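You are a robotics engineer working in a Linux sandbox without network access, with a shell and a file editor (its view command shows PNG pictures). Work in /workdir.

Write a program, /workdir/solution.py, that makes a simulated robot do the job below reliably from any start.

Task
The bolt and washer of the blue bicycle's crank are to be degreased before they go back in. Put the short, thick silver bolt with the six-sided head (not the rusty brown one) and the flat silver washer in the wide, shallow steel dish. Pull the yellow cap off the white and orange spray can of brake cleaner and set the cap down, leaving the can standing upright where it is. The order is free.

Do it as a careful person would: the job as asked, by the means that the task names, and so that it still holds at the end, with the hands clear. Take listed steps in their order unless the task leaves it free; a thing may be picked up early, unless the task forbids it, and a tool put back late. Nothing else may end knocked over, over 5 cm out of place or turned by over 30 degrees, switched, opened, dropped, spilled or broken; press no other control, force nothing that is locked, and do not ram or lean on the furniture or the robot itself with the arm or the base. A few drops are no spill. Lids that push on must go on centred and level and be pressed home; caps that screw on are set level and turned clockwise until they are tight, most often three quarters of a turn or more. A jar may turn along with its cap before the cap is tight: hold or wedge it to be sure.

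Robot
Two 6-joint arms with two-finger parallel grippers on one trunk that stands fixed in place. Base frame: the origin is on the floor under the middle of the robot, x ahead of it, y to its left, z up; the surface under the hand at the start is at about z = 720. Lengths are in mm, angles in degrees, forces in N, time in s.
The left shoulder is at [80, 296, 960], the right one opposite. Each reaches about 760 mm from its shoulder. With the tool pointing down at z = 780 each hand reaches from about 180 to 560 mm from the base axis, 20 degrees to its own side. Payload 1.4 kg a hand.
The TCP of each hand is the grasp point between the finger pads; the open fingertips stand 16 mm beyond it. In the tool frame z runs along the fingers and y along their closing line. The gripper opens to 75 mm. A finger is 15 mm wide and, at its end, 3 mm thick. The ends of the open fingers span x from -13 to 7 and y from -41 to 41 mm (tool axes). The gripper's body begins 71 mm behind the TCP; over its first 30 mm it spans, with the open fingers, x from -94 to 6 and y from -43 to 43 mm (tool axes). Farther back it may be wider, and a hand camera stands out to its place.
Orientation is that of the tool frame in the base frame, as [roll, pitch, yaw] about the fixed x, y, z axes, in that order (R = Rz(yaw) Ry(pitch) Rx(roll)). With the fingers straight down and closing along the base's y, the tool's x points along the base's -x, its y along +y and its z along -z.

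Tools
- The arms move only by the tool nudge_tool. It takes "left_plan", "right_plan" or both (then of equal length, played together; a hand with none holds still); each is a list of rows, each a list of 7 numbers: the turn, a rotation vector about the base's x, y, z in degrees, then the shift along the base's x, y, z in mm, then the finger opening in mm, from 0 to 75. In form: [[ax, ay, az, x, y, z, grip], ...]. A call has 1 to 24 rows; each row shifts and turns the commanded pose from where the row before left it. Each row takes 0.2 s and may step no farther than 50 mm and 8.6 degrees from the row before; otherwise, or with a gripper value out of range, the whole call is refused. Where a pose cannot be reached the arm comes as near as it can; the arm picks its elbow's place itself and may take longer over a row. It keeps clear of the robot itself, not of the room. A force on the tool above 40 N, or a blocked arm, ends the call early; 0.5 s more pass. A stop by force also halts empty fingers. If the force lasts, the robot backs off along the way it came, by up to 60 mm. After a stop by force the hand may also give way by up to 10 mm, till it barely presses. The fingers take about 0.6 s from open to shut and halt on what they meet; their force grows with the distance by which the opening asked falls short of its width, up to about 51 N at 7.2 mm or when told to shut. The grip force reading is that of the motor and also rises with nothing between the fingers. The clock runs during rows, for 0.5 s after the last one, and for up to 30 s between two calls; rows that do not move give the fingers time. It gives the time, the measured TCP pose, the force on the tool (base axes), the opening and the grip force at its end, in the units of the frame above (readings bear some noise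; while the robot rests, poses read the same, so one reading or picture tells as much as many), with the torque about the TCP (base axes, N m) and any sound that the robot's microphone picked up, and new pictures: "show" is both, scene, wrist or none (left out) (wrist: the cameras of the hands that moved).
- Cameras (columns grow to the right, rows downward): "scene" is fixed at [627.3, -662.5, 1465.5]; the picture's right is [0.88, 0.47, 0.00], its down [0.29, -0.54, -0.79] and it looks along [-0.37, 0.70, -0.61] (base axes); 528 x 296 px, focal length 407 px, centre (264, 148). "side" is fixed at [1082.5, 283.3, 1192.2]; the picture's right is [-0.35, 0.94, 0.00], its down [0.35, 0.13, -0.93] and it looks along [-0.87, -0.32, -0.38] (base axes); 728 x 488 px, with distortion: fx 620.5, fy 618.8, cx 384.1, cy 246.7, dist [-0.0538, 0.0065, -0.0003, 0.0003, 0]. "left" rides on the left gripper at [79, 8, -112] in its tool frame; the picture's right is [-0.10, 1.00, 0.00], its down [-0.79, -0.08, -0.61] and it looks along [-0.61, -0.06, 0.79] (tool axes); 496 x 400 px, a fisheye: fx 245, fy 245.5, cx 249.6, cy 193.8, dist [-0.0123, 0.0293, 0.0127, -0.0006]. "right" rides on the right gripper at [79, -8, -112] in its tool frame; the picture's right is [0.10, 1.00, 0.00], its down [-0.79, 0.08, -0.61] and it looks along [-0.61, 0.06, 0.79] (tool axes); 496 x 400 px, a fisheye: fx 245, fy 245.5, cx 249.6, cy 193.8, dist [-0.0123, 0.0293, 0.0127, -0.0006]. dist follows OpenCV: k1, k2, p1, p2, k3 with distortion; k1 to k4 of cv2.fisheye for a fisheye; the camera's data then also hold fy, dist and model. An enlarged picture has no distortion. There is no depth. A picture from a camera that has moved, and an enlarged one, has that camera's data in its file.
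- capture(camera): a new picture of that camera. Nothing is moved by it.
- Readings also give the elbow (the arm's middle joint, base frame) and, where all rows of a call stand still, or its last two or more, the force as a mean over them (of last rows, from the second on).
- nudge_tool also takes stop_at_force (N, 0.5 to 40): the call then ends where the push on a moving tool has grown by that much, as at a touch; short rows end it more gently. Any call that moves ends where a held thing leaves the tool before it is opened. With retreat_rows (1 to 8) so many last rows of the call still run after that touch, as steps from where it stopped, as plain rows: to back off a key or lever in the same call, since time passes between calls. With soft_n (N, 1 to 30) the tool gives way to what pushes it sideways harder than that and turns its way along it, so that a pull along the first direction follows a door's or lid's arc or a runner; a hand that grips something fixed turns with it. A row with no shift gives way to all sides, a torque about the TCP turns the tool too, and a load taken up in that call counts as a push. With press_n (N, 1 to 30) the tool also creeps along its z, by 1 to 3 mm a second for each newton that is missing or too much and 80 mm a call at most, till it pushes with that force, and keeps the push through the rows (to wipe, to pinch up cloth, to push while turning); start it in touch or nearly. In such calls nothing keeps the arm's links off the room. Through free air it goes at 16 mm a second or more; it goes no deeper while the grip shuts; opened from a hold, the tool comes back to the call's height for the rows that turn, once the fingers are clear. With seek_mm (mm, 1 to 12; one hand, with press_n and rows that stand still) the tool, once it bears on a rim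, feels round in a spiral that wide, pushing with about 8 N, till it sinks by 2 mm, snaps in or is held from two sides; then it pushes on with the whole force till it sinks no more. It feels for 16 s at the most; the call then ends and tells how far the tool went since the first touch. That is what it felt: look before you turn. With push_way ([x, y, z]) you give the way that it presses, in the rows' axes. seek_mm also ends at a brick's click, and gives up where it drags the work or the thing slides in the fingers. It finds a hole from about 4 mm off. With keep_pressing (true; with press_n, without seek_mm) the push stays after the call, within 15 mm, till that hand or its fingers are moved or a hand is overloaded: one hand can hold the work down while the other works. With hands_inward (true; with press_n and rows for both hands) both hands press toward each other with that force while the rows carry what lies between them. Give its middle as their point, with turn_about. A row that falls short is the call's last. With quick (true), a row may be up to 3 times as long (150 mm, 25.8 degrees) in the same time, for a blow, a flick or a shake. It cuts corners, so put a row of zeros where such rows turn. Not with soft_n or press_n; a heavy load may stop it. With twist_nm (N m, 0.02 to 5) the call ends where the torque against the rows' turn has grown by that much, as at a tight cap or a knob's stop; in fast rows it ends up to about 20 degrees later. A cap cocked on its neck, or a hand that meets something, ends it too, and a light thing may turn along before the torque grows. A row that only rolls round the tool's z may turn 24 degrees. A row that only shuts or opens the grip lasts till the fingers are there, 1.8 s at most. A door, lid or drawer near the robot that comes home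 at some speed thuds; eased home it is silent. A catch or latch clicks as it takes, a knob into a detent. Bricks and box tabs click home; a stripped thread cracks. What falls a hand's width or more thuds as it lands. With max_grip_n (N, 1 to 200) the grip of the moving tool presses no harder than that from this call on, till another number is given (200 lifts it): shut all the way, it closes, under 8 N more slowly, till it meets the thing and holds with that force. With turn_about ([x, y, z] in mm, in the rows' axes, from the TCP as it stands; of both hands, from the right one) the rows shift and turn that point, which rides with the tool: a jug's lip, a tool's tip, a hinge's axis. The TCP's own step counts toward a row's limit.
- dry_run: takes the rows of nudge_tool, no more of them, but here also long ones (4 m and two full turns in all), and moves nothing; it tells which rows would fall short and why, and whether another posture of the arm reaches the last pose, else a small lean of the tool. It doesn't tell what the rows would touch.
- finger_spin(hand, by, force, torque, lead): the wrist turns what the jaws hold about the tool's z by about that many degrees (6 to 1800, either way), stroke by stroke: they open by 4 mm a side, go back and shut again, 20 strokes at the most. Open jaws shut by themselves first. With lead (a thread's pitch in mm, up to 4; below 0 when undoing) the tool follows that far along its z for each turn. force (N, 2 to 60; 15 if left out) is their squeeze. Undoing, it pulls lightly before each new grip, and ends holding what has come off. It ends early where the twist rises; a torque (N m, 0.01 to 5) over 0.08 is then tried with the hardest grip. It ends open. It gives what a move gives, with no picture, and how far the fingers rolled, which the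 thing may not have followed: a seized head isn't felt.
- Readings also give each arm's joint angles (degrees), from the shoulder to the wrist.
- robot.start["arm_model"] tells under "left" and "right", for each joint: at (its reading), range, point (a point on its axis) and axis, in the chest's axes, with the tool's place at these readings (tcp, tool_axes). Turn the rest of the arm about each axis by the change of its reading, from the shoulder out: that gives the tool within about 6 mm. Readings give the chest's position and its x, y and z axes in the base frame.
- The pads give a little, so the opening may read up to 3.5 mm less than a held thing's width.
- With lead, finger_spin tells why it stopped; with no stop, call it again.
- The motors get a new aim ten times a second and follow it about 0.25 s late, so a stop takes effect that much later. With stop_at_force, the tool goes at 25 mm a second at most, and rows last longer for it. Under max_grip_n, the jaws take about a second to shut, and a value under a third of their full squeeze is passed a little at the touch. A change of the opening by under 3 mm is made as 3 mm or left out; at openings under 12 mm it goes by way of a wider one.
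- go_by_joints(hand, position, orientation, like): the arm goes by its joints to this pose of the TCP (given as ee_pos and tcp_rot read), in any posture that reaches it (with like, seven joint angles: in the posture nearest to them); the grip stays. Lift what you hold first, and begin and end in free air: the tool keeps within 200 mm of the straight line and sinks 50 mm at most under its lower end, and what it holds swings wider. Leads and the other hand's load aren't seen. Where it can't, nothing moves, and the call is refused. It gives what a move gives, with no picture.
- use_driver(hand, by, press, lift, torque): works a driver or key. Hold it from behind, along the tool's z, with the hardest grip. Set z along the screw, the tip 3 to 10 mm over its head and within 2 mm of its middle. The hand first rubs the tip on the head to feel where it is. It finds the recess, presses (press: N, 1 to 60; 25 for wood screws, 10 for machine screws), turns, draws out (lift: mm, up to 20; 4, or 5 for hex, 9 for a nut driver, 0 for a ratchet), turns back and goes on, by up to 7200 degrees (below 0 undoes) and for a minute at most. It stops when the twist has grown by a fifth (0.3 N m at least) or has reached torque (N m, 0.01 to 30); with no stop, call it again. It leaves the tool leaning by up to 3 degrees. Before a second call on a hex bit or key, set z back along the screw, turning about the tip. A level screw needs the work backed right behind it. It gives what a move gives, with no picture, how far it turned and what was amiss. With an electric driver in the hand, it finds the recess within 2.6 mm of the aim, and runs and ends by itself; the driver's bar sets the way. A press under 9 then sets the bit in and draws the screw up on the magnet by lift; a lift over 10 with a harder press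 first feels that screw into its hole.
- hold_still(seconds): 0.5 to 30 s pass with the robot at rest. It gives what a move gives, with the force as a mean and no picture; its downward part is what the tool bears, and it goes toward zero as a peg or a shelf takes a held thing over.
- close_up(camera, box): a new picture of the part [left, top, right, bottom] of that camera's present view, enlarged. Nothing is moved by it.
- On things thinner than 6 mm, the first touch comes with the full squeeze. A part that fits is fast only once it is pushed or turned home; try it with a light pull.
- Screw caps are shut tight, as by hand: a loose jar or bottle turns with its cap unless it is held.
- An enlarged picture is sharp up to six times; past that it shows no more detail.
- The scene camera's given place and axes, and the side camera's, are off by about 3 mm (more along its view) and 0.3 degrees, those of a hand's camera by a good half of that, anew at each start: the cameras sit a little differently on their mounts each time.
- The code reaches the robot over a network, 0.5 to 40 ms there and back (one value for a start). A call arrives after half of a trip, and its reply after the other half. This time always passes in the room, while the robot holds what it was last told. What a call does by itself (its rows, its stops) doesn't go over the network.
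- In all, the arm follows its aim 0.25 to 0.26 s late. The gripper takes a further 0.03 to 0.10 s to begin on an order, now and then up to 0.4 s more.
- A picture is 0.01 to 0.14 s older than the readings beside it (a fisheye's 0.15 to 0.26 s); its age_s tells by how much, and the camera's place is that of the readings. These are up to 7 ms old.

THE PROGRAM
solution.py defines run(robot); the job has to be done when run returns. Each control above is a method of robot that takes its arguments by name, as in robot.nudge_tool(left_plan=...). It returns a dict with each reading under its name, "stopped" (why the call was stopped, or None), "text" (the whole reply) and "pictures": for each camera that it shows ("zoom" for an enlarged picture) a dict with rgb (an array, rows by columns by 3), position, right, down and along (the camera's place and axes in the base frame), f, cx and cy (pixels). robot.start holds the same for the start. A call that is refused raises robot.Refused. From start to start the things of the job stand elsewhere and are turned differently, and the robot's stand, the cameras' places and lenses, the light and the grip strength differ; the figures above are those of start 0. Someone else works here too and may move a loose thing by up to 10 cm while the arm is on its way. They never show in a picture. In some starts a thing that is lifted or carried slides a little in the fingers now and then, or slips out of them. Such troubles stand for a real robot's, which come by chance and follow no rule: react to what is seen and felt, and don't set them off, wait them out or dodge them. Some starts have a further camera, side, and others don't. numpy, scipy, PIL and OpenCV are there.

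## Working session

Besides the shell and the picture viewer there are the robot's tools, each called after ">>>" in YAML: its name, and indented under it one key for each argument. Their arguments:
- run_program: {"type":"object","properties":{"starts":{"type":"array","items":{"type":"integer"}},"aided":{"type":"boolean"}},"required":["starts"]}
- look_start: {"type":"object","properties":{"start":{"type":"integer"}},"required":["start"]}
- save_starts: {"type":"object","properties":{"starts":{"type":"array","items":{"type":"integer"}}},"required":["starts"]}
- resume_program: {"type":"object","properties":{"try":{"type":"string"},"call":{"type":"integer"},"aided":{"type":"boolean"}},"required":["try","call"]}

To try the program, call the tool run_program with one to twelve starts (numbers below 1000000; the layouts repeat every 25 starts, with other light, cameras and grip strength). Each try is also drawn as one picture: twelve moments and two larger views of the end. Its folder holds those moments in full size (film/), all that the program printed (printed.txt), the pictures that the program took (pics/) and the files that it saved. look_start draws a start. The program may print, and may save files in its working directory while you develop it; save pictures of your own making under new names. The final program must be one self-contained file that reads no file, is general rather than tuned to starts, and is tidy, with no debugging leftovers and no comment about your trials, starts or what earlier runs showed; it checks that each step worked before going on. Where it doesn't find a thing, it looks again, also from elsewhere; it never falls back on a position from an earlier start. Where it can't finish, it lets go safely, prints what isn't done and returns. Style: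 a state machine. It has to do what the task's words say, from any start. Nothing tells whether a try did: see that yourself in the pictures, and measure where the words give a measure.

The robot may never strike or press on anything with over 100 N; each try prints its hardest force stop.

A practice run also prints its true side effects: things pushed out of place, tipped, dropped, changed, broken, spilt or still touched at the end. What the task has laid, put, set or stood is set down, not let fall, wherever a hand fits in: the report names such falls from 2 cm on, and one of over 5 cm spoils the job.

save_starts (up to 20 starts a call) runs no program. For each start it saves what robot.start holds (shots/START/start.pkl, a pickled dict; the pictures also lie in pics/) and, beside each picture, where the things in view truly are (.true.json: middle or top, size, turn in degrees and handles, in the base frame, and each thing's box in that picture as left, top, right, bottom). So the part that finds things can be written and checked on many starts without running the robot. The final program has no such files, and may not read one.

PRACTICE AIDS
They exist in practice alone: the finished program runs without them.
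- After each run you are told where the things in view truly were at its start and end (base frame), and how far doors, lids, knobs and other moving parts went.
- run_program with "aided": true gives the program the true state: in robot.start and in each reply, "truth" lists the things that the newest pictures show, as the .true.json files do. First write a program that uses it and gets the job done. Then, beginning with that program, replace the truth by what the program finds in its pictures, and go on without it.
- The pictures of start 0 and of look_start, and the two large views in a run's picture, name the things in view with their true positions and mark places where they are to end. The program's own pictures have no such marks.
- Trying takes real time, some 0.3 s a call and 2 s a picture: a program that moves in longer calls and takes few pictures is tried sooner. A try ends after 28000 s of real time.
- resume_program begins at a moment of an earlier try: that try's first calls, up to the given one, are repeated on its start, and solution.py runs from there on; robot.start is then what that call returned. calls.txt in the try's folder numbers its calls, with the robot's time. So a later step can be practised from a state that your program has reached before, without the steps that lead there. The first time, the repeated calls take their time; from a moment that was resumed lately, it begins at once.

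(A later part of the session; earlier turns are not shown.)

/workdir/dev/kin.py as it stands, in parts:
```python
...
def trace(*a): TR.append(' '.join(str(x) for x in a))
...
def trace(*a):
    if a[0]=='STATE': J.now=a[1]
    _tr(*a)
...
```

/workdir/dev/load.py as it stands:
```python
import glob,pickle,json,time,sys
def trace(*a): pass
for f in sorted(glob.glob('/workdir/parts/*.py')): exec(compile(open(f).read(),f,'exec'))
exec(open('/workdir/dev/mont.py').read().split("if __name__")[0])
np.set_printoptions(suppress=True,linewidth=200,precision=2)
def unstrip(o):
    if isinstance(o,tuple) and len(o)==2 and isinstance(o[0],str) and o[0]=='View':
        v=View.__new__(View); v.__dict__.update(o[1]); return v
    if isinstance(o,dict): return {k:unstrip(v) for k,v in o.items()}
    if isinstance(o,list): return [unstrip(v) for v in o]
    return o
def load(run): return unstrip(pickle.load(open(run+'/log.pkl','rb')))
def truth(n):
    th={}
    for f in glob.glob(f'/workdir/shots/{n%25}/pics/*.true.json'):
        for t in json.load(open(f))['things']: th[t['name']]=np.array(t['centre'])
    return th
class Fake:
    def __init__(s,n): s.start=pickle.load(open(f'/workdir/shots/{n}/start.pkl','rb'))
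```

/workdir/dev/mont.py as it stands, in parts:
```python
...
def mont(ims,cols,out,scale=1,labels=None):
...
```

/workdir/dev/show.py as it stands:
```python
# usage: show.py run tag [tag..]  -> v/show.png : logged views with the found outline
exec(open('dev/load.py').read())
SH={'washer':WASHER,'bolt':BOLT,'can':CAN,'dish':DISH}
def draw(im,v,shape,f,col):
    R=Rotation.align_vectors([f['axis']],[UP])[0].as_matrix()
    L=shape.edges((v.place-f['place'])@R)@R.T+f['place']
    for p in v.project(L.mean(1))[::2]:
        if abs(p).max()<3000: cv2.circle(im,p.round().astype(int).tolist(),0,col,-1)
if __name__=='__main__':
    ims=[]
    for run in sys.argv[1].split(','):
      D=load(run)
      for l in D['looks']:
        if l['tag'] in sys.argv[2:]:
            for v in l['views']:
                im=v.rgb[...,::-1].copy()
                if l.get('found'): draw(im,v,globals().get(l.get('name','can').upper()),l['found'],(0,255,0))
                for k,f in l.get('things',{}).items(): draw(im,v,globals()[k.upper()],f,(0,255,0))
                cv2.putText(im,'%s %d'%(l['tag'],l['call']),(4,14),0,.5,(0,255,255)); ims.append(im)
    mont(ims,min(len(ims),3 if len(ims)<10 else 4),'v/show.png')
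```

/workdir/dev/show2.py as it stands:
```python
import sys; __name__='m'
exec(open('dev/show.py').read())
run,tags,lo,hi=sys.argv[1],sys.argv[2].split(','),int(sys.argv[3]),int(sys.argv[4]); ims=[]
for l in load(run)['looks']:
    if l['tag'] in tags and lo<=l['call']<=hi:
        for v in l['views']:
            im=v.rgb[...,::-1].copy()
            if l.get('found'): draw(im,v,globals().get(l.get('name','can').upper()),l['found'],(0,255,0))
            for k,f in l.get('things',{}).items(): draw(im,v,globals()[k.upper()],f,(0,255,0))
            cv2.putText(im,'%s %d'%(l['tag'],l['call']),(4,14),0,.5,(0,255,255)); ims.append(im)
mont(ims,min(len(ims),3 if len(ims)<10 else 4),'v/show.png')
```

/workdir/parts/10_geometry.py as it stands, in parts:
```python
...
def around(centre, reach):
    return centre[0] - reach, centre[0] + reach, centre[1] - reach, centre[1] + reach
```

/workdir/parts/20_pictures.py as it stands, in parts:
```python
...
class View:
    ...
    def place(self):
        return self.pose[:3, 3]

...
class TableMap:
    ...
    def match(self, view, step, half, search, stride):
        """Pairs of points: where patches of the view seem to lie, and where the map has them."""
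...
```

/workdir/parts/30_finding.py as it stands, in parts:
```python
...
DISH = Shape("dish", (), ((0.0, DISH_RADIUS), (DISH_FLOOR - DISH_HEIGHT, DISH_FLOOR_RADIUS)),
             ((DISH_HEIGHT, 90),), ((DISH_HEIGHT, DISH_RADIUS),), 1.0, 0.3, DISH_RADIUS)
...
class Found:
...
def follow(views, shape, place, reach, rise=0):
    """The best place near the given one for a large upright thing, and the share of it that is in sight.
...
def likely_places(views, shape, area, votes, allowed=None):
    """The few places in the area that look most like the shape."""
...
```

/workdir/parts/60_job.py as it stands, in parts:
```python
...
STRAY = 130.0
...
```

```bash
cd /workdir; grep -E "STATE|TROUBLE|sight|seek|track dish|destin|route" runs/022_start16/trace.txt | cut -c1-190 | awk '/track dish/{k=$4 $5; if(k==p) next; p=k} {print}' | sed -n 1,130p | cut -c1-170
```

```text
[0 0] STATE calibrate
[7 0] route left 18 0 [[279.0, 182.0, 1016.0, -0.0, 0.0, -0.0], [300.0, 300.0, 965.0, 0.0, 10.0, 0.0]]
[8 3] route right 18 0 [[263.0, -71.0, 993.0, 0.0, -0.0, -1.0], [300.0, -300.0, 965.0, -0.0, 10.0, -0.0]]
[11 6] route left 18 0 [[299.0, 298.0, 960.0, 2.0, 9.0, -2.0], [300.0, 300.0, 965.0, 0.0, 10.0, 0.0]]
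[14 9] route right 18 0 [[296.0, -294.0, 965.0, 1.0, 15.0, -1.0], [300.0, -300.0, 965.0, -0.0, 10.0, -0.0]]
[17 11] route left 18 0 [[298.0, 298.0, 965.0, 1.0, 9.0, -1.0], [330.0, 150.0, 965.0, -20.0, 15.0, 0.0]]
[20 14] route right 18 0 [[298.0, -311.0, 967.0, 0.0, 10.0, 0.0], [330.0, -150.0, 965.0, 20.0, 15.0, -0.0]]
[23 17] route left 18 0 [[325.0, 152.0, 963.0, -20.0, 14.0, 0.0], [450.0, 220.0, 965.0, -10.0, 30.0, 0.0]]
[26 20] route right 18 0 [[324.0, -144.0, 960.0, 20.0, 15.0, 0.0], [450.0, -220.0, 965.0, 10.0, 30.0, -0.0]]
[29 23] STATE survey
[29 23] route left 18 0 [[445.0, 219.0, 966.0, -10.0, 29.0, -0.0], [450.0, 220.0, 965.0, -10.0, 30.0, 0.0]]
[36 25] route right 18 0 [[446.0, -222.0, 964.0, 10.0, 30.0, 0.0], [450.0, -220.0, 965.0, 10.0, 30.0, -0.0]]
[43 27] route left 18 0 [[448.0, 220.0, 967.0, -10.0, 30.0, 0.0], [330.0, 150.0, 965.0, -20.0, 15.0, 0.0]]
[52 30] route right 18 0 [[448.0, -221.0, 965.0, 10.0, 30.0, -0.0], [330.0, -150.0, 965.0, 20.0, 15.0, -0.0]]
[63 34] route left 18 0 [[334.0, 150.0, 962.0, -20.0, 15.0, -0.0], [300.0, 300.0, 965.0, 0.0, 10.0, 0.0]]
[72 37] route right 18 0 [[332.0, -149.0, 965.0, 20.0, 15.0, 0.0], [300.0, -300.0, 965.0, -0.0, 10.0, -0.0]]
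[81 40] seek can <[510.9  55.6 808. ] fit 0.74> 8 True
[81 40] seek dish <[392. 218. 762.] fit 0.62> 8 True
[81 40] seek washer <[239.2 148.8 721. ] fit 0.81> 12 True
[81 40] seek bolt <[ 365.6 -120.7  735.5] fit 0.55> 12 True
[81 40] STATE choose
[81 40] STATE plan_pick
[81 40] STATE approach
[81 40] route right 18 0 [[301.0, -299.0, 966.0, -0.0, 10.0, -0.0], [290.0, -400.0, 985.0, -0.0, 5.0, -0.0]]
[83 75] route left 18 0 [[301.0, 299.0, 965.0, 0.0, 11.0, -0.0], [240.0, 146.0, 945.0, -70.0, 0.0, 0.0]]
[86 79] track dish <[393. 217. 762.] fit 0.70> 2.00
[86 79] route left 18 0 [[239.0, 145.0, 943.0, -70.0, 0.0, -0.0], [240.0, 146.0, 836.0, -70.0, 0.0, 0.0]]
[90 82] sight washer <[239.2 146.  721. ] fit 0.97> [ 0.  -2.8  0. ] 1
[90 82] route left 18 0 [[241.0, 143.0, 838.0, -70.0, 0.0, -0.0], [240.0, 143.0, 768.0, -70.0, 0.0, 0.0]]
[93 84] track dish <[391. 205. 762.] fit 0.06> 1.58
[94 84] sight washer <[244.  146.8 721. ] fit 0.95> [4.8 0.8 0. ] 1
[94 84] STATE pinch
[102 91] sight washer <[242.4 147.2 721. ] fit 0.94> [-1.6  0.4  0. ] 1
[113 103] STATE carry
[115 103] track dish <[392. 213. 762.] fit 0.06> 1.52
[115 103] destination [376.95 217.01 749.   -14.01   0.     0.  ]
[115 103] route left 18 500 [[239.0, 146.0, 768.0, -70.0, -0.0, -1.0], [296.0, 195.0, 800.0, -38.0, -3.0, -1.0], [339.0, 196.0, 799.0, -50.0, -6.0, -1.0], [377.0, 217.0, 
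[118 106] track dish <[391. 207. 762.] fit 0.08> 1.48
[121 110] track dish <[384. 211. 762.] fit 0.08> 1.52
[121 110] STATE set_down
[135 128] STATE check_part
[137 128] track dish <[381. 205. 762.] fit 0.13> 1.54
[139 128] sight washer <[369.1 216.7 734. ] fit 0.98> [24.   52.   -0.69] 2
[139 128] STATE choose
[139 128] STATE plan_pick
[139 128] STATE approach
[140 131] route left 18 0 [[371.0, 209.0, 803.0, -14.0, -1.0, -2.0], [360.0, -95.0, 947.0, -52.0, 19.0, 0.0]]
[143 133] track dish <[368. 169. 762.] fit 0.67> 1.90
[149 138] track dish <[369. 168. 762.] fit 0.63> 1.00
[149 138] route left 18 0 [[361.0, -95.0, 948.0, -51.0, 20.0, -0.0], [364.0, -118.0, 855.0, -54.0, 20.0, 0.0]]
[153 140] sight bolt <[ 366.2 -122.8  735.5] fit 0.63> [ 0.55 -2.15  0.  ] 1
[153 140] route left 18 0 [[365.0, -119.0, 862.0, -54.0, 21.0, 0.0], [364.0, -120.0, 787.0, -54.0, 20.0, 0.0]]
[157 144] sight bolt <[ 365.8 -122.3  735.5] fit 0.66> [-0.35  0.55  0.  ] 1
[157 144] STATE pinch
[165 152] sight bolt <[ 365.9 -122.6  735.5] fit 0.64> [ 0.1  -0.35  0.  ] 1
[172 161] STATE carry
[174 161] route left 18 500 [[360.0, -117.0, 777.0, -54.0, 19.0, 0.0], [340.0, 100.0, 822.0, -66.0, 7.0, 0.0], [375.0, 155.0, 813.0, -24.0, 20.0, 0.0]]
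[179 169] TROUBLE slip
[179 169] STATE recover
[185 174] track dish <[367. 168. 762.] fit 0.68> 1.48
[185 174] route left 18 0 [[343.0, 55.0, 808.0, -64.0, 9.0, 0.0], [290.0, 400.0, 985.0, 0.0, 5.0, 0.0]]
[194 182] STATE survey
[194 182] route left 18 0 [[290.0, 397.0, 984.0, 0.0, 5.0, 0.0], [450.0, 220.0, 965.0, -10.0, 30.0, 0.0]]
[197 185] track dish <[368. 169. 762.] fit 0.66> 1.30
[203 185] route right 18 0 [[288.0, -400.0, 987.0, -0.0, 5.0, 0.0], [450.0, -220.0, 965.0, 10.0, 30.0, -0.0]]
[210 189] route left 18 0 [[446.0, 221.0, 966.0, -10.0, 29.0, -0.0], [330.0, 150.0, 965.0, -20.0, 15.0, 0.0]]
[222 192] route right 18 0 [[445.0, -220.0, 964.0, 10.0, 29.0, 0.0], [330.0, -150.0, 965.0, 20.0, 15.0, -0.0]]
[225 196] track dish <[369. 169. 762.] fit 0.62> 2.00
[233 196] route left 18 0 [[334.0, 147.0, 963.0, -20.0, 16.0, -0.0], [300.0, 300.0, 965.0, 0.0, 10.0, 0.0]]
[236 199] track dish <[368. 169. 762.] fit 0.67> 1.97
[242 199] route right 18 0 [[333.0, -149.0, 965.0, 20.0, 15.0, 0.0], [300.0, -300.0, 965.0, -0.0, 10.0, -0.0]]
[245 202] track dish <[367. 172. 762.] fit 0.60> 1.67
[251 202] seek bolt <[433.8 150.1 729.1][-0.46 -0.8   0.37] fit 0.36> 17 True
[251 202] route left 18 0 [[302.0, 301.0, 965.0, -0.0, 10.0, 1.0], [540.0, 170.0, 965.0, -60.0, 40.0, 0.0]]
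[257 237] route right 18 0 [[301.0, -301.0, 964.0, 0.0, 10.0, -0.0], [540.0, -170.0, 965.0, 60.0, 40.0, -0.0]]
[260 241] track dish <[368. 171. 762.] fit 0.55> 2.00
[264 241] seek bolt <[430.2 167.2 729.3][-0.95  0.   -0.31] fit 0.24> 25 True
[264 241] route left 18 0 [[541.0, 169.0, 966.0, -59.0, 40.0, 1.0], [400.0, 380.0, 965.0, 15.0, 20.0, 0.0]]
[271 276] route right 18 0 [[538.0, -173.0, 965.0, 60.0, 40.0, 0.0], [400.0, -380.0, 965.0, -15.0, 20.0, -0.0]]
[274 280] track dish <[365. 168. 762.] fit 0.64> 1.00
[280 280] seek bolt <[287.8  74.6 729.3][ 0.9  -0.29 -0.31] fit 0.53> 33 True
[280 280] STATE choose
[280 280] STATE plan_pick
[280 280] STATE approach
[280 280] route right 18 0 [[402.0, -377.0, 962.0, -14.0, 20.0, 0.0], [290.0, -400.0, 985.0, -0.0, 5.0, -0.0]]
[281 314] route left 18 0 [[403.0, 378.0, 962.0, 14.0, 20.0, -0.0], [286.0, 75.0, 945.0, -25.0, 5.0, 0.0]]
[284 318] track dish <[368. 170. 762.] fit 0.67> 2.00
[284 318] route left 18 0 [[287.0, 79.0, 944.0, -25.0, 6.0, 0.0], [286.0, 75.0, 839.0, -25.0, 5.0, 0.0]]
[288 320] sight bolt <[288.4  72.9 729.3][ 0.9  -0.29 -0.31] fit 0.54> [ 0.55 -1.7   0.  ] 1
[288 320] route left 18 0 [[289.0, 73.0, 841.0, -25.0, 6.0, -0.0], [287.0, 74.0, 771.0, -25.0, 5.0, 0.0]]
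[292 323] sight bolt <[288.5  73.4 729.3][ 0.93 -0.2  -0.31] fit 0.60> [0.1  0.55 0.  ] 1
[292 323] STATE pinch
[300 331] sight bolt <[288.1  73.1 729.3][ 0.9  -0.29 -0.31] fit 0.58> [-0.35 -0.35  0.  ] 1
[307 340] STATE carry
[309 340] destination [351.34 169.29 752.02 -23.69   5.     0.  ]
[309 340] route left 18 500 [[284.0, 76.0, 767.0, -25.0, 4.0, 0.0], [282.0, 92.0, 787.0, -29.0, 5.0, 0.0], [303.0, 116.0, 801.0, -31.0, 6.0, 0.0], [314.0, 150.0, 800.0, -
[315 345] track dish <[367. 169. 762.] fit 0.66> 1.57
[315 345] STATE set_down
[330 363] STATE check_part
[334 363] sight bolt <[353.3 169.9 742.3][ 0.93 -0.2  -0.31] fit 0.59> [ 1.9   0.55 -0.81] 2
[334 363] STATE choose
[334 363] STATE plan_cap
[334 363] STATE approach_can
[334 363] route right 18 0 [[292.0, -399.0, 984.0, -0.0, 5.0, 0.0], [505.0, -40.0, 945.0, 88.0, 50.0, 0.0]]
[337 389] route left 18 0 [[349.0, 170.0, 807.0, -24.0, 5.0, 0.0], [512.0, 157.0, 945.0, -92.0, 50.0, 0.0]]
[340 391] track dish <[366. 168. 762.] fit 0.64> 1.73
[344 396] track dish <[362. 171. 762.] fit 0.59> 1.36
[344 396] STATE hold_can
[344 396] route right 18 0 [[508.0, -46.0, 948.0, 87.0, 50.0, -0.0], [509.0, -19.0, 828.0, 88.0, 78.0, 0.0]]
[363 415] STATE grip_cap
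[363 415] route left 18 0 [[514.0, 156.0, 945.0, -92.0, 50.0, 0.0], [515.0, 127.0, 899.0, -92.0, 50.0, 0.0]]
[381 433] STATE pull_cap
[391 444] STATE lift_cap
[395 450] TROUBLE slip
[395 450] STATE recover
[396 452] TROUBLE a move was stopped: stopped in row 4 (left hand): the held thing left the tool; the commanded pose is now the measured one
[396 452] STATE recover
[405 462] track dish <[368. 170. 762.] fit 0.62> 1.00
[405 462] route left 18 0 [[523.0, 51.0, 961.0, -93.0, 55.0, 4.0], [290.0, 400.0, 985.0, 0.0, 5.0, 0.0]]
[408 468] track dish <[365. 174. 762.] fit 0.72> 1.70
[408 468] route right 18 0 [[510.0, -19.0, 813.0, 88.0, 78.0, 1.0], [290.0, -400.0, 985.0, -0.0, 5.0, -0.0]]
[411 470] track dish <[366. 169. 762.] fit 0.59> 1.67
[414 472] track dish <[367. 170. 762.] fit 0.62> 1.67
[415 476] STATE survey
[415 476] route left 18 0 [[289.0, 399.0, 984.0, -0.0, 5.0, -0.0], [450.0, 220.0, 965.0, -10.0, 30.0, 0.0]]
[418 479] track dish <[368. 169. 762.] fit 0.65> 1.27
[422 479] route right 18 0 [[290.0, -398.0, 986.0, 0.0, 5.0, -0.0], [450.0, -220.0, 965.0, 10.0, 30.0, -0.0]]
[429 483] route left 18 0 [[447.0, 220.0, 967.0, -11.0, 30.0, -0.0], [330.0, 150.0, 965.0, -20.0, 15.0, 0.0]]
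[439 486] route right 18 0 [[446.0, -224.0, 964.0, 10.0, 29.0, 0.0], [330.0, -150.0, 965.0, 20.0, 15.0, -0.0]]
[448 490] route left 18 0 [[332.0, 149.0, 964.0, -20.0, 16.0, -0.0], [300.0, 300.0, 965.0, 0.0, 10.0, 0.0]]
```

```bash
cd /workdir; awk '{n=substr($1,2)+0} n>=86 && n<=116' runs/022_start16/trace.txt | grep -v creep | cut -c1-150; python3 dev/show2.py runs/022_start16 watch 85 122
```

```text
[86 79] track can <[510.9  55.6 808. ] fit 0.74> 2.00
[86 79] track dish <[393. 217. 762.] fit 0.70> 2.00
[86 79] route left 18 0 [[239.0, 145.0, 943.0, -70.0, 0.0, -0.0], [240.0, 146.0, 836.0, -70.0, 0.0, 0.0]]
[87 82]    nudge left 6 [244.2 143.2 839.3] F [0.1 0.6 2. ] w 38.00 g 0.00 
[88 82] locate left True [241.01 143.28 837.86] [-0.6   0.39  0.1 ] [ 0.11  0.01 -0.06]
[89 82] track can <[511.9  54.6 808. ] fit 0.70> 1.89
[89 82] track dish <[393. 217. 762.] fit 0.69> 1.86
[90 82] sight washer <[239.2 146.  721. ] fit 0.97> [ 0.  -2.8  0. ] 1
[90 82] route left 18 0 [[241.0, 143.0, 838.0, -70.0, 0.0, -0.0], [240.0, 143.0, 768.0, -70.0, 0.0, 0.0]]
[91 84]    nudge left 4 [241.7 141.9 772. ] F [-1.2  1.7  2.2] w 38.00 g 0.10 
[92 84] locate left True [240.53 142.82 770.79] [1.31 0.75 0.29] [-0.   -0.09 -0.01]
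[93 84] track can <[511.9  54.6 808. ] fit 0.69> 1.49
[93 84] track dish <[391. 205. 762.] fit 0.06> 1.58
[93 84] track elsewhere dish <[314. 187. 762.] fit 0.31> <[316. 193. 762.] fit 0.24> 1.65
[94 84] sight washer <[244.  146.8 721. ] fit 0.95> [4.8 0.8 0. ] 1
[94 84] STATE pinch
[95 86]    nudge left 3 [236.  143.1 768.1] F [-5.   1.2  8.6] w 37.60 g 0.00 
[96 87]    nudge left 3 [232.5 146.  761.1] F [-5.4 -1.1  5.9] w 37.60 g 0.00 
[97 88]    nudge left 3 [241.6 147.5 757.1] F [-4.1  0.7  5.8] w 37.60 g 0.00 
[98 89]    nudge left 2 [241.5 148.  752.9] F [-1.9 -1.1  4.2] w 37.60 g 0.10 
[99 90]    nudge left 2 [245.5 144.3 752.1] F [-3.5  1.9  4.2] w 37.60 g 0.10 
[100 91]    nudge left 2 [244.9 144.5 750.8] F [-5.2  1.6  6. ] w 37.60 g 0.00 
[101 91] locate left False [244.02 145.27 749.73] [ 0. -0.  0.] [ 0. -0. -0.]
[102 91] sight washer <[242.4 147.2 721. ] fit 0.94> [-1.6  0.4  0. ] 1
[103 92]    nudge left 2 [249.5 141.6 747.6] F [-4.1  2.7  7.8] w 38.00 g 0.10 
[104 93]    nudge left 2 [248.8 141.4 746.7] F [-2.5 -0.3  8.7] w 37.60 g 0.10 
[105 94]    nudge left 2 [247.7 141.3 743.8] F [-2.5 -0.2  9.1] w 37.60 g 0.10 
[106 95]    nudge left 2 [246.4 141.  741.9] F [-2.5 -0.1  8.5] w 38.00 g 0.10 
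[107 96]    nudge left 2 [245.2 142.3 737.5] F [-2.7 -0.7  6.1] w 38.30 g 1.30 
[108 97]    nudge left 2 [245.1 142.4 737.2] F [-2.8 -1.   9.4] w 38.30 g 0.70 
[109 98]    nudge left 2 [245.1 142.5 737. ] F [-2.9 -1.  14.4] w 38.30 g 1.00 
[110 99]    nudge left 2 [245.2 142.5 737.2] F [-4.3 -0.4 15.8] w 38.30 g 1.20 
[111 100]    nudge left 3 [244.3 141.5 737.5] F [-0.3 -0.8  2.9] w 38.00 g 1.00 
[111 100] down [ 0.23 -2.11  0.24  0.08  0.98  0.2 ]
[112 102]    nudge left 3 [244.1 140.9 737.5] F [ 0.1 -0.9  2.4] w 17.80 g 56.20 
[113 103]    nudge left 6 [241.6 145.3 769.3] F [ 0.9  0.1 -2.4] w 17.80 g 55.60 
[113 103] STATE carry
[114 103] locate left True [238.88 145.88 767.52] [-1.57 -0.26 -0.63] [-0.37  0.16 -0.14]
[115 103] track can <[511.9  54.6 808. ] fit 0.71> 1.41
[115 103] track dish <[392. 213. 762.] fit 0.06> 1.52
[115 103] track elsewhere dish <[356. 196. 762.] fit 0.33> <[356. 193. 762.] fit 0.29> 1.82
[115 103] destination [376.95 217.01 749.   -14.01   0.     0.  ]
[115 103] route left 18 500 [[239.0, 146.0, 768.0, -70.0, -0.0, -1.0], [296.0, 195.0, 800.0, -38.0, -3.0, -1.0], [339.0, 196.0, 799.0, -50.0, -6.0, -1
[116 106]    nudge left 6 [299.  197.1 801.5] F [-3.6  1.5  0.9] w 17.80 g 56.00 
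```

View /workdir/v/show.png

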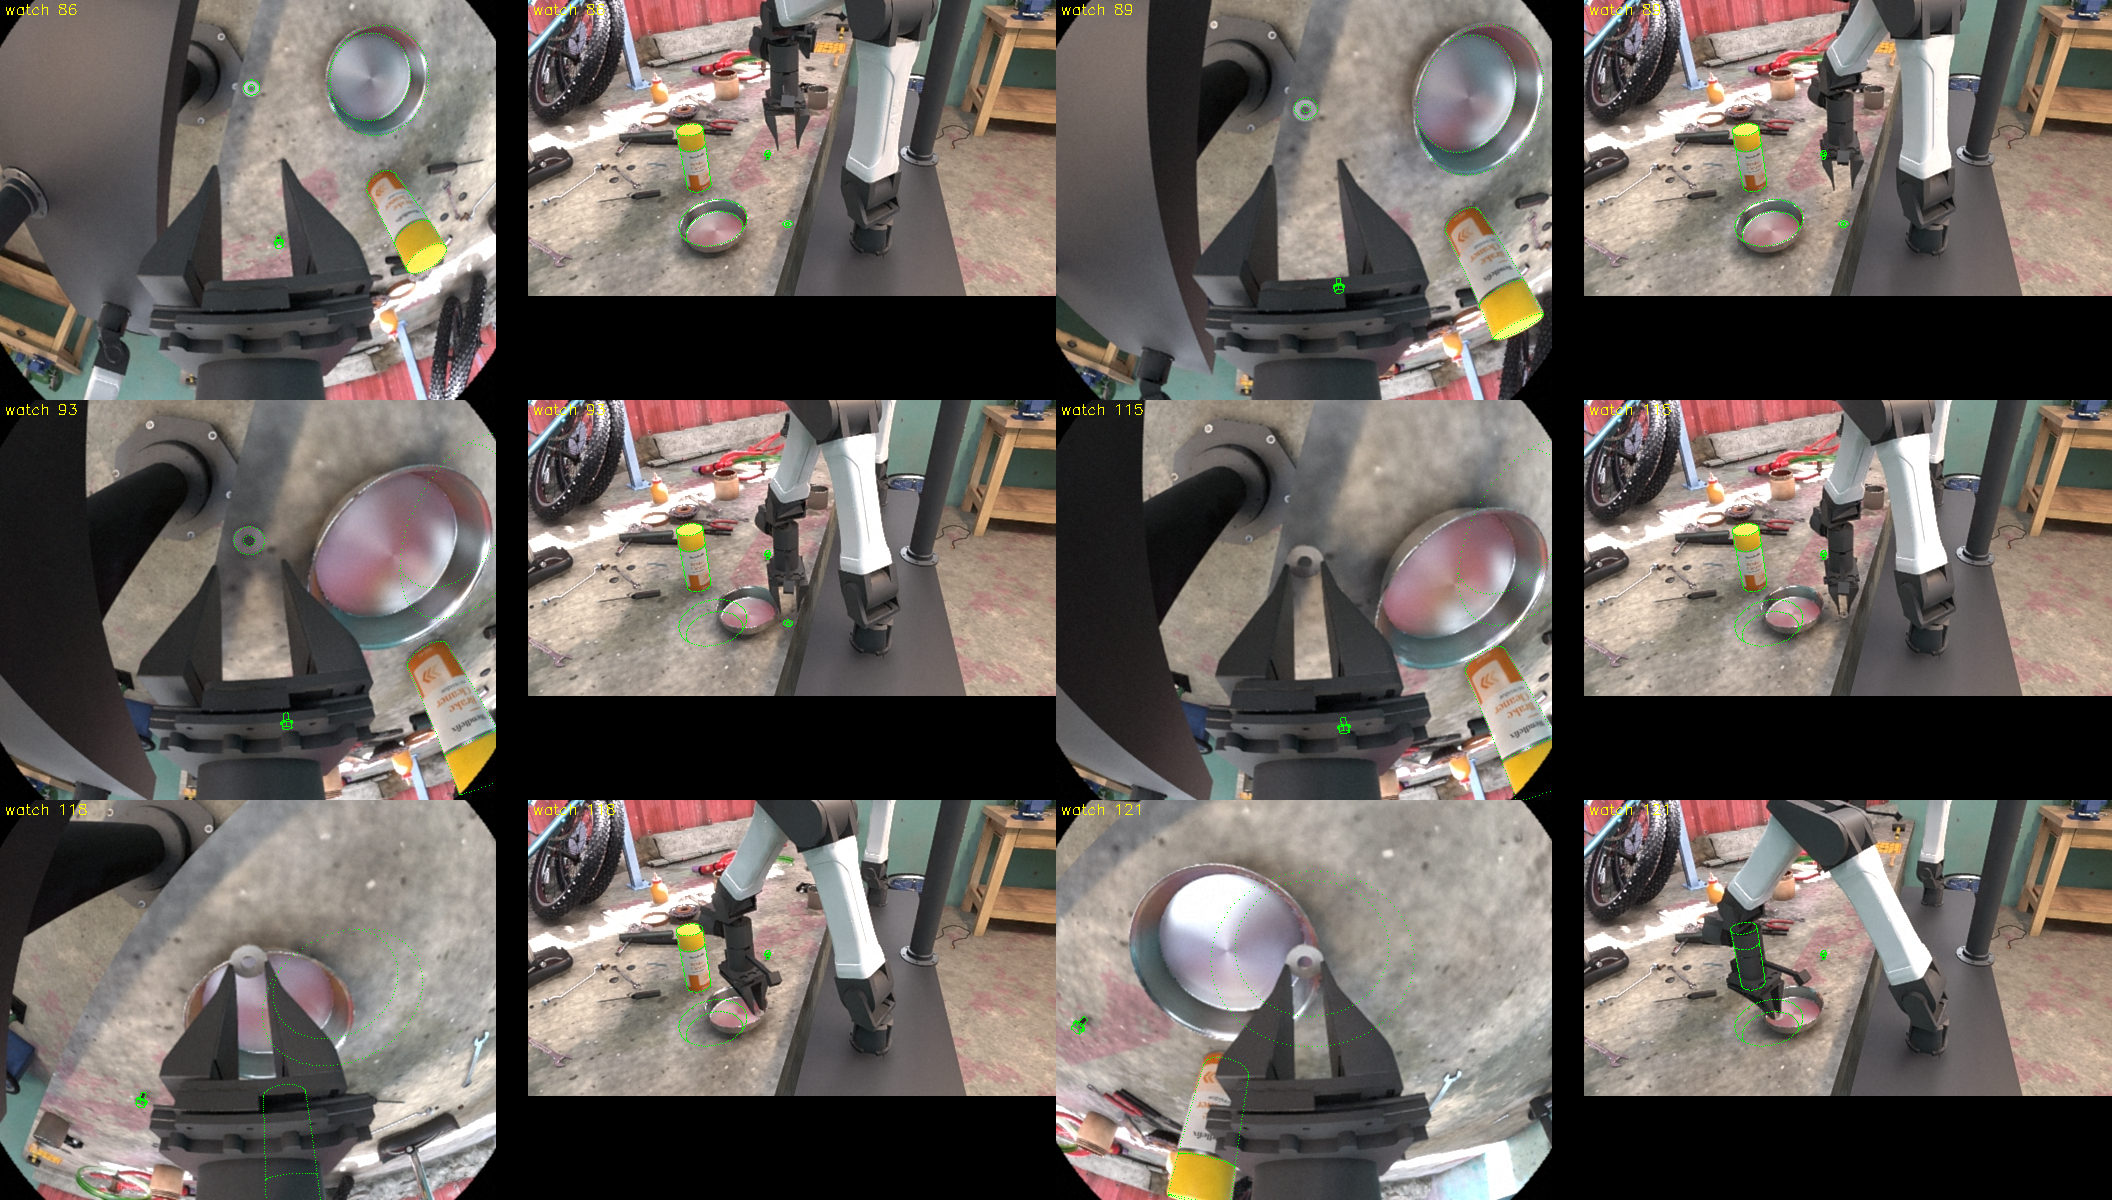

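```bash
cd /workdir; cat > dev/t41.py <<'EOF'
import sys; __name__='m'
exec(open('dev/show.py').read())
Found.__repr__ = lambda f: "<%s%s fit %.2f>" % (f.place.round(1), "" if f.axis[2] > .99 else f.axis.round(2), f.fit)
D=load('runs/022_start16')['looks']; ims=[]
W=[l for l in D if l['tag']=='watch' and 93<=l['call']<=137]
pickle.dump([dict(l,views=[v.__dict__ for v in l['views']]) for l in W],open('/tmp/w16.pkl','wb'))
for l in W:
    p=l['things']['dish']['place']; vs=l['views']
    print(l['call'],[v.located for v in vs])
    for sel in ([vs[0]],[vs[1]],vs):
        t0=time.time()
        best=max((follow(sel,DISH,p+(dx,dy,0),24) for dx in range(-96,97,48) for dy in range(-96,97,48)),key=lambda r:r[0].fit)
        best=follow(sel,DISH,best[0].place,6)
        print('   ',len(sel),best,'%.1fs'%(time.time()-t0))
    print('    marks',np.array(likely_places(vs,DISH,around(p,STRAY),1))[:,:2].round().tolist())
    for v in vs:
        im=v.rgb[...,::-1].copy(); draw(im,v,DISH,best[0].__dict__,(0,255,0)); ims.append(im)
mont(ims[:8],4,'v/show.png')
EOF
python3 dev/t41.py
```

```text
93 [True, False]
    1 (<[348.5 171.  762. ] fit 0.72>, np.float64(0.7806122448979592)) 0.9s
    1 (<[333.5 150.  762. ] fit 0.67>, np.float64(1.0)) 0.7s
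    2 (<[333.  150.5 762. ] fit 0.50>, np.float64(1.625)) 1.7s
    marks [[313.0, 189.0], [439.0, 251.0], [497.0, 169.0], [395.0, 329.0], [343.0, 109.0], [479.0, 97.0], [263.0, 321.0], [365.0, 243.0]]
115 [True, False]
    1 (<[363.  154.5 762. ] fit 0.75>, np.float64(0.8021390374331551)) 0.9s
    1 (<[364. 153. 762.] fit 0.67>, np.float64(1.0)) 0.8s
    2 (<[363.5 154.5 762. ] fit 0.70>, np.float64(1.807486631016043)) 1.7s
    marks [[347.0, 195.0], [505.0, 165.0], [395.0, 331.0], [321.0, 121.0], [441.0, 273.0], [493.0, 87.0], [295.0, 283.0], [421.0, 189.0]]
118 [True, False]
    1 (<[353. 153. 762.] fit 0.38>, np.float64(0.4405940594059406)) 1.0s
    1 (<[363.5 152.5 762. ] fit 0.43>, np.float64(1.0)) 0.8s
    2 (<[365.  153.5 762. ] fit 0.44>, np.float64(1.260204081632653)) 1.7s
    marks [[347.0, 193.0], [377.0, 115.0], [265.0, 91.0], [501.0, 199.0], [385.0, 333.0], [281.0, 291.0], [473.0, 129.0], [437.0, 273.0]]
121 [True, False]
    1 (<[362. 154. 762.] fit 0.74>, np.float64(0.7627906976744186)) 1.0s
    1 (<[361.5 152.5 762. ] fit 0.42>, np.float64(1.0)) 0.7s
    2 (<[362. 154. 762.] fit 0.54>, np.float64(1.7627906976744185)) 1.8s
    marks [[347.0, 195.0], [481.0, 231.0], [355.0, 109.0], [351.0, 337.0], [263.0, 271.0], [447.0, 89.0], [267.0, 95.0], [483.0, 311.0]]
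137 [True, False]
    1 (<[366.  168.5 762. ] fit 0.74>, np.float64(0.7767441860465116)) 1.0s
    1 (<[368.  169.5 762. ] fit 0.34>, np.float64(1.0)) 0.8s
    2 (<[366.5 169.  762. ] fit 0.51>, np.float64(1.7767441860465116)) 1.8s
    marks [[366.0, 166.0], [342.0, 64.0], [484.0, 228.0], [254.0, 70.0], [440.0, 92.0], [338.0, 236.0], [260.0, 286.0], [294.0, 134.0]]
```

```bash
cd /workdir; cat > /tmp/trk.py <<'EOF'
import re,glob,sys,numpy as np
for name in ('dish','can'):
    rows=[]
    for f in sum((glob.glob('runs/%s_*/trace.txt'%r) for r in sys.argv[1:]),[]):
        for l in open(f):
            m=re.match(r'\[(\d+) \d+\] track %s <\[(.*?)\] fit ([-\d.]+)> ([\d.]+)'%name,l)
            if m: rows.append((float(m[3]),float(m[4]),f.split('/')[1],int(m[1]),m[2]))
    a=np.array([r[:2] for r in rows]); print(name,len(a),'share<.5:',(a[:,1]<.5).sum(),'share .5-1',((a[:,1]>=.5)&(a[:,1]<1)).sum(),'pct',np.percentile(a[a[:,1]>.5,0],[1,3,10,50]))
    for r in sorted(rows):
        if r[1]>.5 and r[0]<(.38 if name=='dish' else .42): print('  ',*r)
EOF
python3 /tmp/trk.py 016 019 022 | head -90
```

```text
dish 1404 share<.5: 4 share .5-1 43 pct [0.53 0.59 0.65 0.73]
   0.04 0.96 022_start21 93 373. 140. 762.
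   0.06 1.52 022_start16 115 392. 213. 762.
   0.06 1.58 022_start16 93 391. 205. 762.
   0.06 1.81 016_start19 141 531. 210. 762.
   0.08 1.48 022_start16 118 391. 207. 762.
   0.08 1.52 022_start16 121 384. 211. 762.
   0.13 1.54 022_start16 137 381. 205. 762.
   0.31 2.0 016_start19 138 540. 222. 762.
can 1302 share<.5: 20 share .5-1 64 pct [0.34 0.38 0.49 0.69]
   0.03 1.04 016_start5 268 670.9 -20.  808. 
   0.04 0.66 016_start19 480 450.6 -56.1 808. 
   0.1 1.11 016_start5 271 660.9 -20.  808. 
   0.1 1.13 016_start5 274 662.9 -25.  808. 
   0.15 2.0 016_start19 486 454.6 -33.1 808. 
   0.21 0.51 022_start16 497 514.9  57.6 808. 
   0.22 1.17 022_start19 612 463.2 -46.  808. 
   0.32 0.8 022_start16 537 515.9  60.6 808. 
   0.32 1.45 019_start19 1089 466.1 -46.  808. 
   0.33 0.98 019_start5 458 673.8 -25.4 808. 
   0.33 2.0 019_start19 1086 465.1 -45.  808. 
   0.34 1.41 022_start19 640 461.2 -46.  808. 
   0.34 1.71 022_start19 621 462.2 -46.  808. 
   0.34 2.0 019_start19 1027 462.1 -46.  808. 
   0.35 1.11 019_start1 821 491.7 -78.6 808. 
   0.35 1.54 022_start1 589 490.6 -79.1 808. 
   0.35 2.0 022_start19 720 462.2 -47.  808. 
   0.36 1.49 019_start21 592 486.8 -58.6 808. 
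   0.36 1.53 022_start1 583 489.6 -80.1 808. 
   0.36 1.54 022_start1 619 489.6 -80.1 808. 
   0.36 1.62 022_start1 586 488.6 -81.1 808. 
   0.36 1.62 022_start1 628 488.6 -81.1 808. 
   0.36 2.0 016_start19 498 503.7 -78.  808. 
   0.37 1.43 022_start21 430 487.8 -62.6 808. 
   0.37 1.52 022_start1 625 491.6 -78.1 808. 
   0.37 1.59 022_start1 622 488.6 -81.1 808. 
   0.37 1.6 022_start16 475 513.9  58.6 808. 
   0.37 1.67 022_start16 481 512.9  56.6 808. 
   0.37 1.69 022_start19 650 458.2 -50.  808. 
   0.37 1.73 022_start21 531 487.8 -54.6 808. 
   0.37 2.0 022_start19 618 465.2 -53.  808. 
   0.37 2.0 022_start19 633 464.2 -46.  808. 
   0.37 2.0 022_start19 670 458.2 -51.  808. 
   0.38 1.22 019_start19 980 468.1 -55.  808. 
   0.38 1.58 022_start1 574 490.6 -79.1 808. 
   0.38 1.63 022_start1 580 488.6 -81.1 808. 
   0.38 1.65 022_start1 571 488.6 -81.1 808. 
   0.38 1.65 022_start1 616 488.6 -80.1 808. 
   0.38 1.65 022_start16 484 513.9  57.6 808. 
   0.38 1.67 022_start1 607 488.6 -81.1 808. 
   0.38 2.0 019_start1 835 488.7 -81.6 808. 
   0.39 1.31 022_start21 534 487.8 -53.6 808. 
   0.39 1.52 019_start23 493 446.7 -86.8 808. 
   0.39 1.57 022_start1 610 488.6 -81.1 808. 
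   0.39 1.86 022_start19 684 461.2 -47.  808. 
   0.39 1.88 019_start23 490 443.7 -87.8 808. 
   0.39 2.0 019_start19 993 467.1 -57.  808. 
   0.4 1.11 019_start9 1039 418.7 -13.1 808. 
   0.4 1.28 016_start5 280 659.5 -10.1 808. 
   0.4 1.51 019_start21 422 485.8 -54.6 808. 
   0.4 1.58 022_start1 595 490.6 -80.1 808. 
   0.4 1.74 022_start1 577 487.6 -81.1 808. 
   0.4 1.75 022_start1 613 487.6 -81.1 808. 
   0.4 2.0 022_start19 661 461.2 -46.  808. 
   0.41 1.49 022_start16 478 513.9  54.6 808. 
   0.41 1.69 022_start1 592 487.6 -81.1 808. 
   0.41 2.0 019_start19 1000 464.1 -46.  808. 
   0.41 2.0 019_start19 1037 459.1 -52.  808. 
   0.41 2.0 022_start19 625 462.2 -46.  808. 
```

```bash
cd /workdir; awk '{n=substr($1,2)+0} n>=255 && n<=300' runs/016_start5/trace.txt | grep -v -E "creep|locate|track dish" | cut -c1-150 | head -50; python3 dev/show2.py runs/016_start5 watch 260 281
```

```text
[255 254]    nudge left 2 [686.  -25.4 869. ] F [-3.1  2.1  1.2] w 75.10 g 0.10 
[256 255]    nudge left 2 [686.3 -27.8 868.8] F [-2.1  1.   1.6] w 75.10 g 0.10 
[257 257]    nudge left 3 [687.7 -26.7 868.7] F [-0.9  1.9  1. ] w 64.40 g 52.90 
[257 257] STATE pull_cap
[258 258]    nudge right 5 [666.3 -46.5 825.2] F [2.7 0.7 3.4] w 65.20 g 52.80 
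[259 260]    nudge left 5 [690.8 -26.8 869.4] F [ 1.9 -0.2 -2.9] w 64.40 g 52.80 
[260 261]    nudge right 3 [666.  -47.  824.1] F [-11.9  -2.1   6.8] w 65.20 g 53.00 
[261 262]    nudge left 3 [696.  -28.7 899.3] F [-1.2  0.4 -2. ] w 64.40 g 52.70  heard: pop
[261 262] pulled 4.50 [ 7.2  -2.07 30.55]
[262 265]    nudge left 10 [661.2  19.4 901.3] F [-5.4 -3.5 -2.8] w 64.40 g 52.70 
[262 265] STATE release_can
[263 266]    nudge right 6 [651.9 -24.3 827.4] F [-9.  -1.1  1.9] w 65.20 g 52.80 
[264 268]    nudge right 3 [652.1 -24.3 827.3] F [-4.1 -0.4  0.7] w 75.10 g 0.00 
[265 270]    nudge right 9 [645.1 -87.8 816.6] F [15.   0.3 -4.5] w 75.10 g 0.00 
[265 270] route right 18 0 [[651.0, -81.0, 809.0, 83.0, 78.0, 0.0], [290.0, -400.0, 985.0, -0.0, 5.0, -0.0]]
[266 272]    nudge right 6 [ 573.7 -150.3  847.8] F [ 3.3  0.9 -3.3] w 75.10 g 0.00 
[268 272] track can <[670.9 -20.  808. ] fit 0.03> 1.04
[268 272] track elsewhere can <[629.3 106.2 808. ] fit 0.21> <[628.3 102.2 808. ] fit 0.10> 1.65
[269 274]    nudge right 6 [ 502.2 -218.7  889. ] F [ 4.1  0.3 -0.9] w 75.10 g 0.00 
[271 274] track can <[660.9 -20.  808. ] fit 0.10> 1.11
[271 274] track elsewhere can <[625.7  63.9 808. ] fit 0.30> <[633.7  75.9 808. ] fit 0.24> 1.26
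[272 277]    nudge right 6 [ 423.9 -286.6  924.5] F [ 3.5 -0.6  0. ] w 75.10 g 0.10 
[274 277] track can <[662.9 -25.  808. ] fit 0.10> 1.13
[274 277] track elsewhere can <[654.5  -8.1 808. ] fit 0.26> <[656.5  -6.1 808. ] fit 0.42> 0.76
[275 280]    nudge right 10 [ 285.7 -408.7  989. ] F [-4.9  3.5 -3.5] w 75.10 g 0.20 
[275 280] STATE carry
[277 280] track can <[662.5  -4.1 808. ] fit 0.19> 0.21
[277 280] destination [533.88 -15.46 765.57 -36.57  50.     0.  ]
[277 280] route left 18 500 [[651.0, 40.0, 915.0, -71.0, 85.0, -0.0], [645.0, 60.0, 931.0, -72.0, 82.0, -0.0], [616.0, 96.0, 902.0, -58.0, 68.0, -0.0]
[278 283]    nudge left 6 [627.9  94.8 885.2] F [-1.4  0.5 -1.8] w 64.40 g 53.40 
[280 283] track can <[659.5 -10.1 808. ] fit 0.40> 1.28
[281 285]    nudge left 6 [570.4  24.5 830.7] F [-0.2  0.   0.2] w 64.40 g 52.80 
[283 285] track can <[658.5  -7.1 808. ] fit 0.43> 1.85
[284 287]    nudge left 4 [538.9 -14.4 805.1] F [-4.   3.7  0.9] w 64.40 g 52.90 
[286 287] track can <[658.5  -7.1 808. ] fit 0.51> 1.57
[286 287] STATE set_down
[287 289]    nudge left 3 [537.9 -14.7 796.7] F [-3.4  2.3  2.2] w 64.40 g 52.90 
[288 290]    nudge left 3 [538.4 -15.3 788.8] F [-3.   3.2  1.8] w 64.40 g 53.30 
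[289 291]    nudge left 3 [538.9 -16.2 780.6] F [-2.7  2.4  1. ] w 64.40 g 53.40 
[290 292]    nudge left 3 [539.  -16.5 773.5] F [-3.2  2.7  1.6] w 64.40 g 52.70 
[291 293]    nudge left 3 [539.1 -16.8 768.3] F [-3.1  3.   1.9] w 64.40 g 52.80 
[292 294]    nudge left 2 [540.2 -17.5 766.9] F [-1.1  1.9  2.1] w 64.40 g 52.80 
[293 295]    nudge left 2 [540.8 -17.5 765.1] F [-0.4  0.8  2.1] w 64.40 g 52.30 
[294 296]    nudge left 2 [540.7 -18.  763.8] F [0.6 1.1 1.3] w 64.40 g 53.10 
[295 297]    nudge left 2 [540.8 -18.  761.8] F [ 1.  -1.4  2.8] w 64.40 g 52.60 
[296 298]    nudge left 2 [541.1 -18.1 761.5] F [1.2 0.1 3.1] w 64.40 g 53.20 
[297 299]    nudge left 2 [541.3 -17.8 761.3] F [-0.1  0.1  2.7] w 64.40 g 52.60 
[298 300]    nudge left 2 [541.2 -17.9 761.1] F [-0.9  0.8  3.9] w 64.40 g 52.60 
[298 300] down [ 2.12 -1.07  3.36 -0.11  1.33 -0.01]
[299 301]    nudge left 3 [541.6 -18.4 761.4] F [-3.8  3.   1.1] w 64.40 g 53.10 
```

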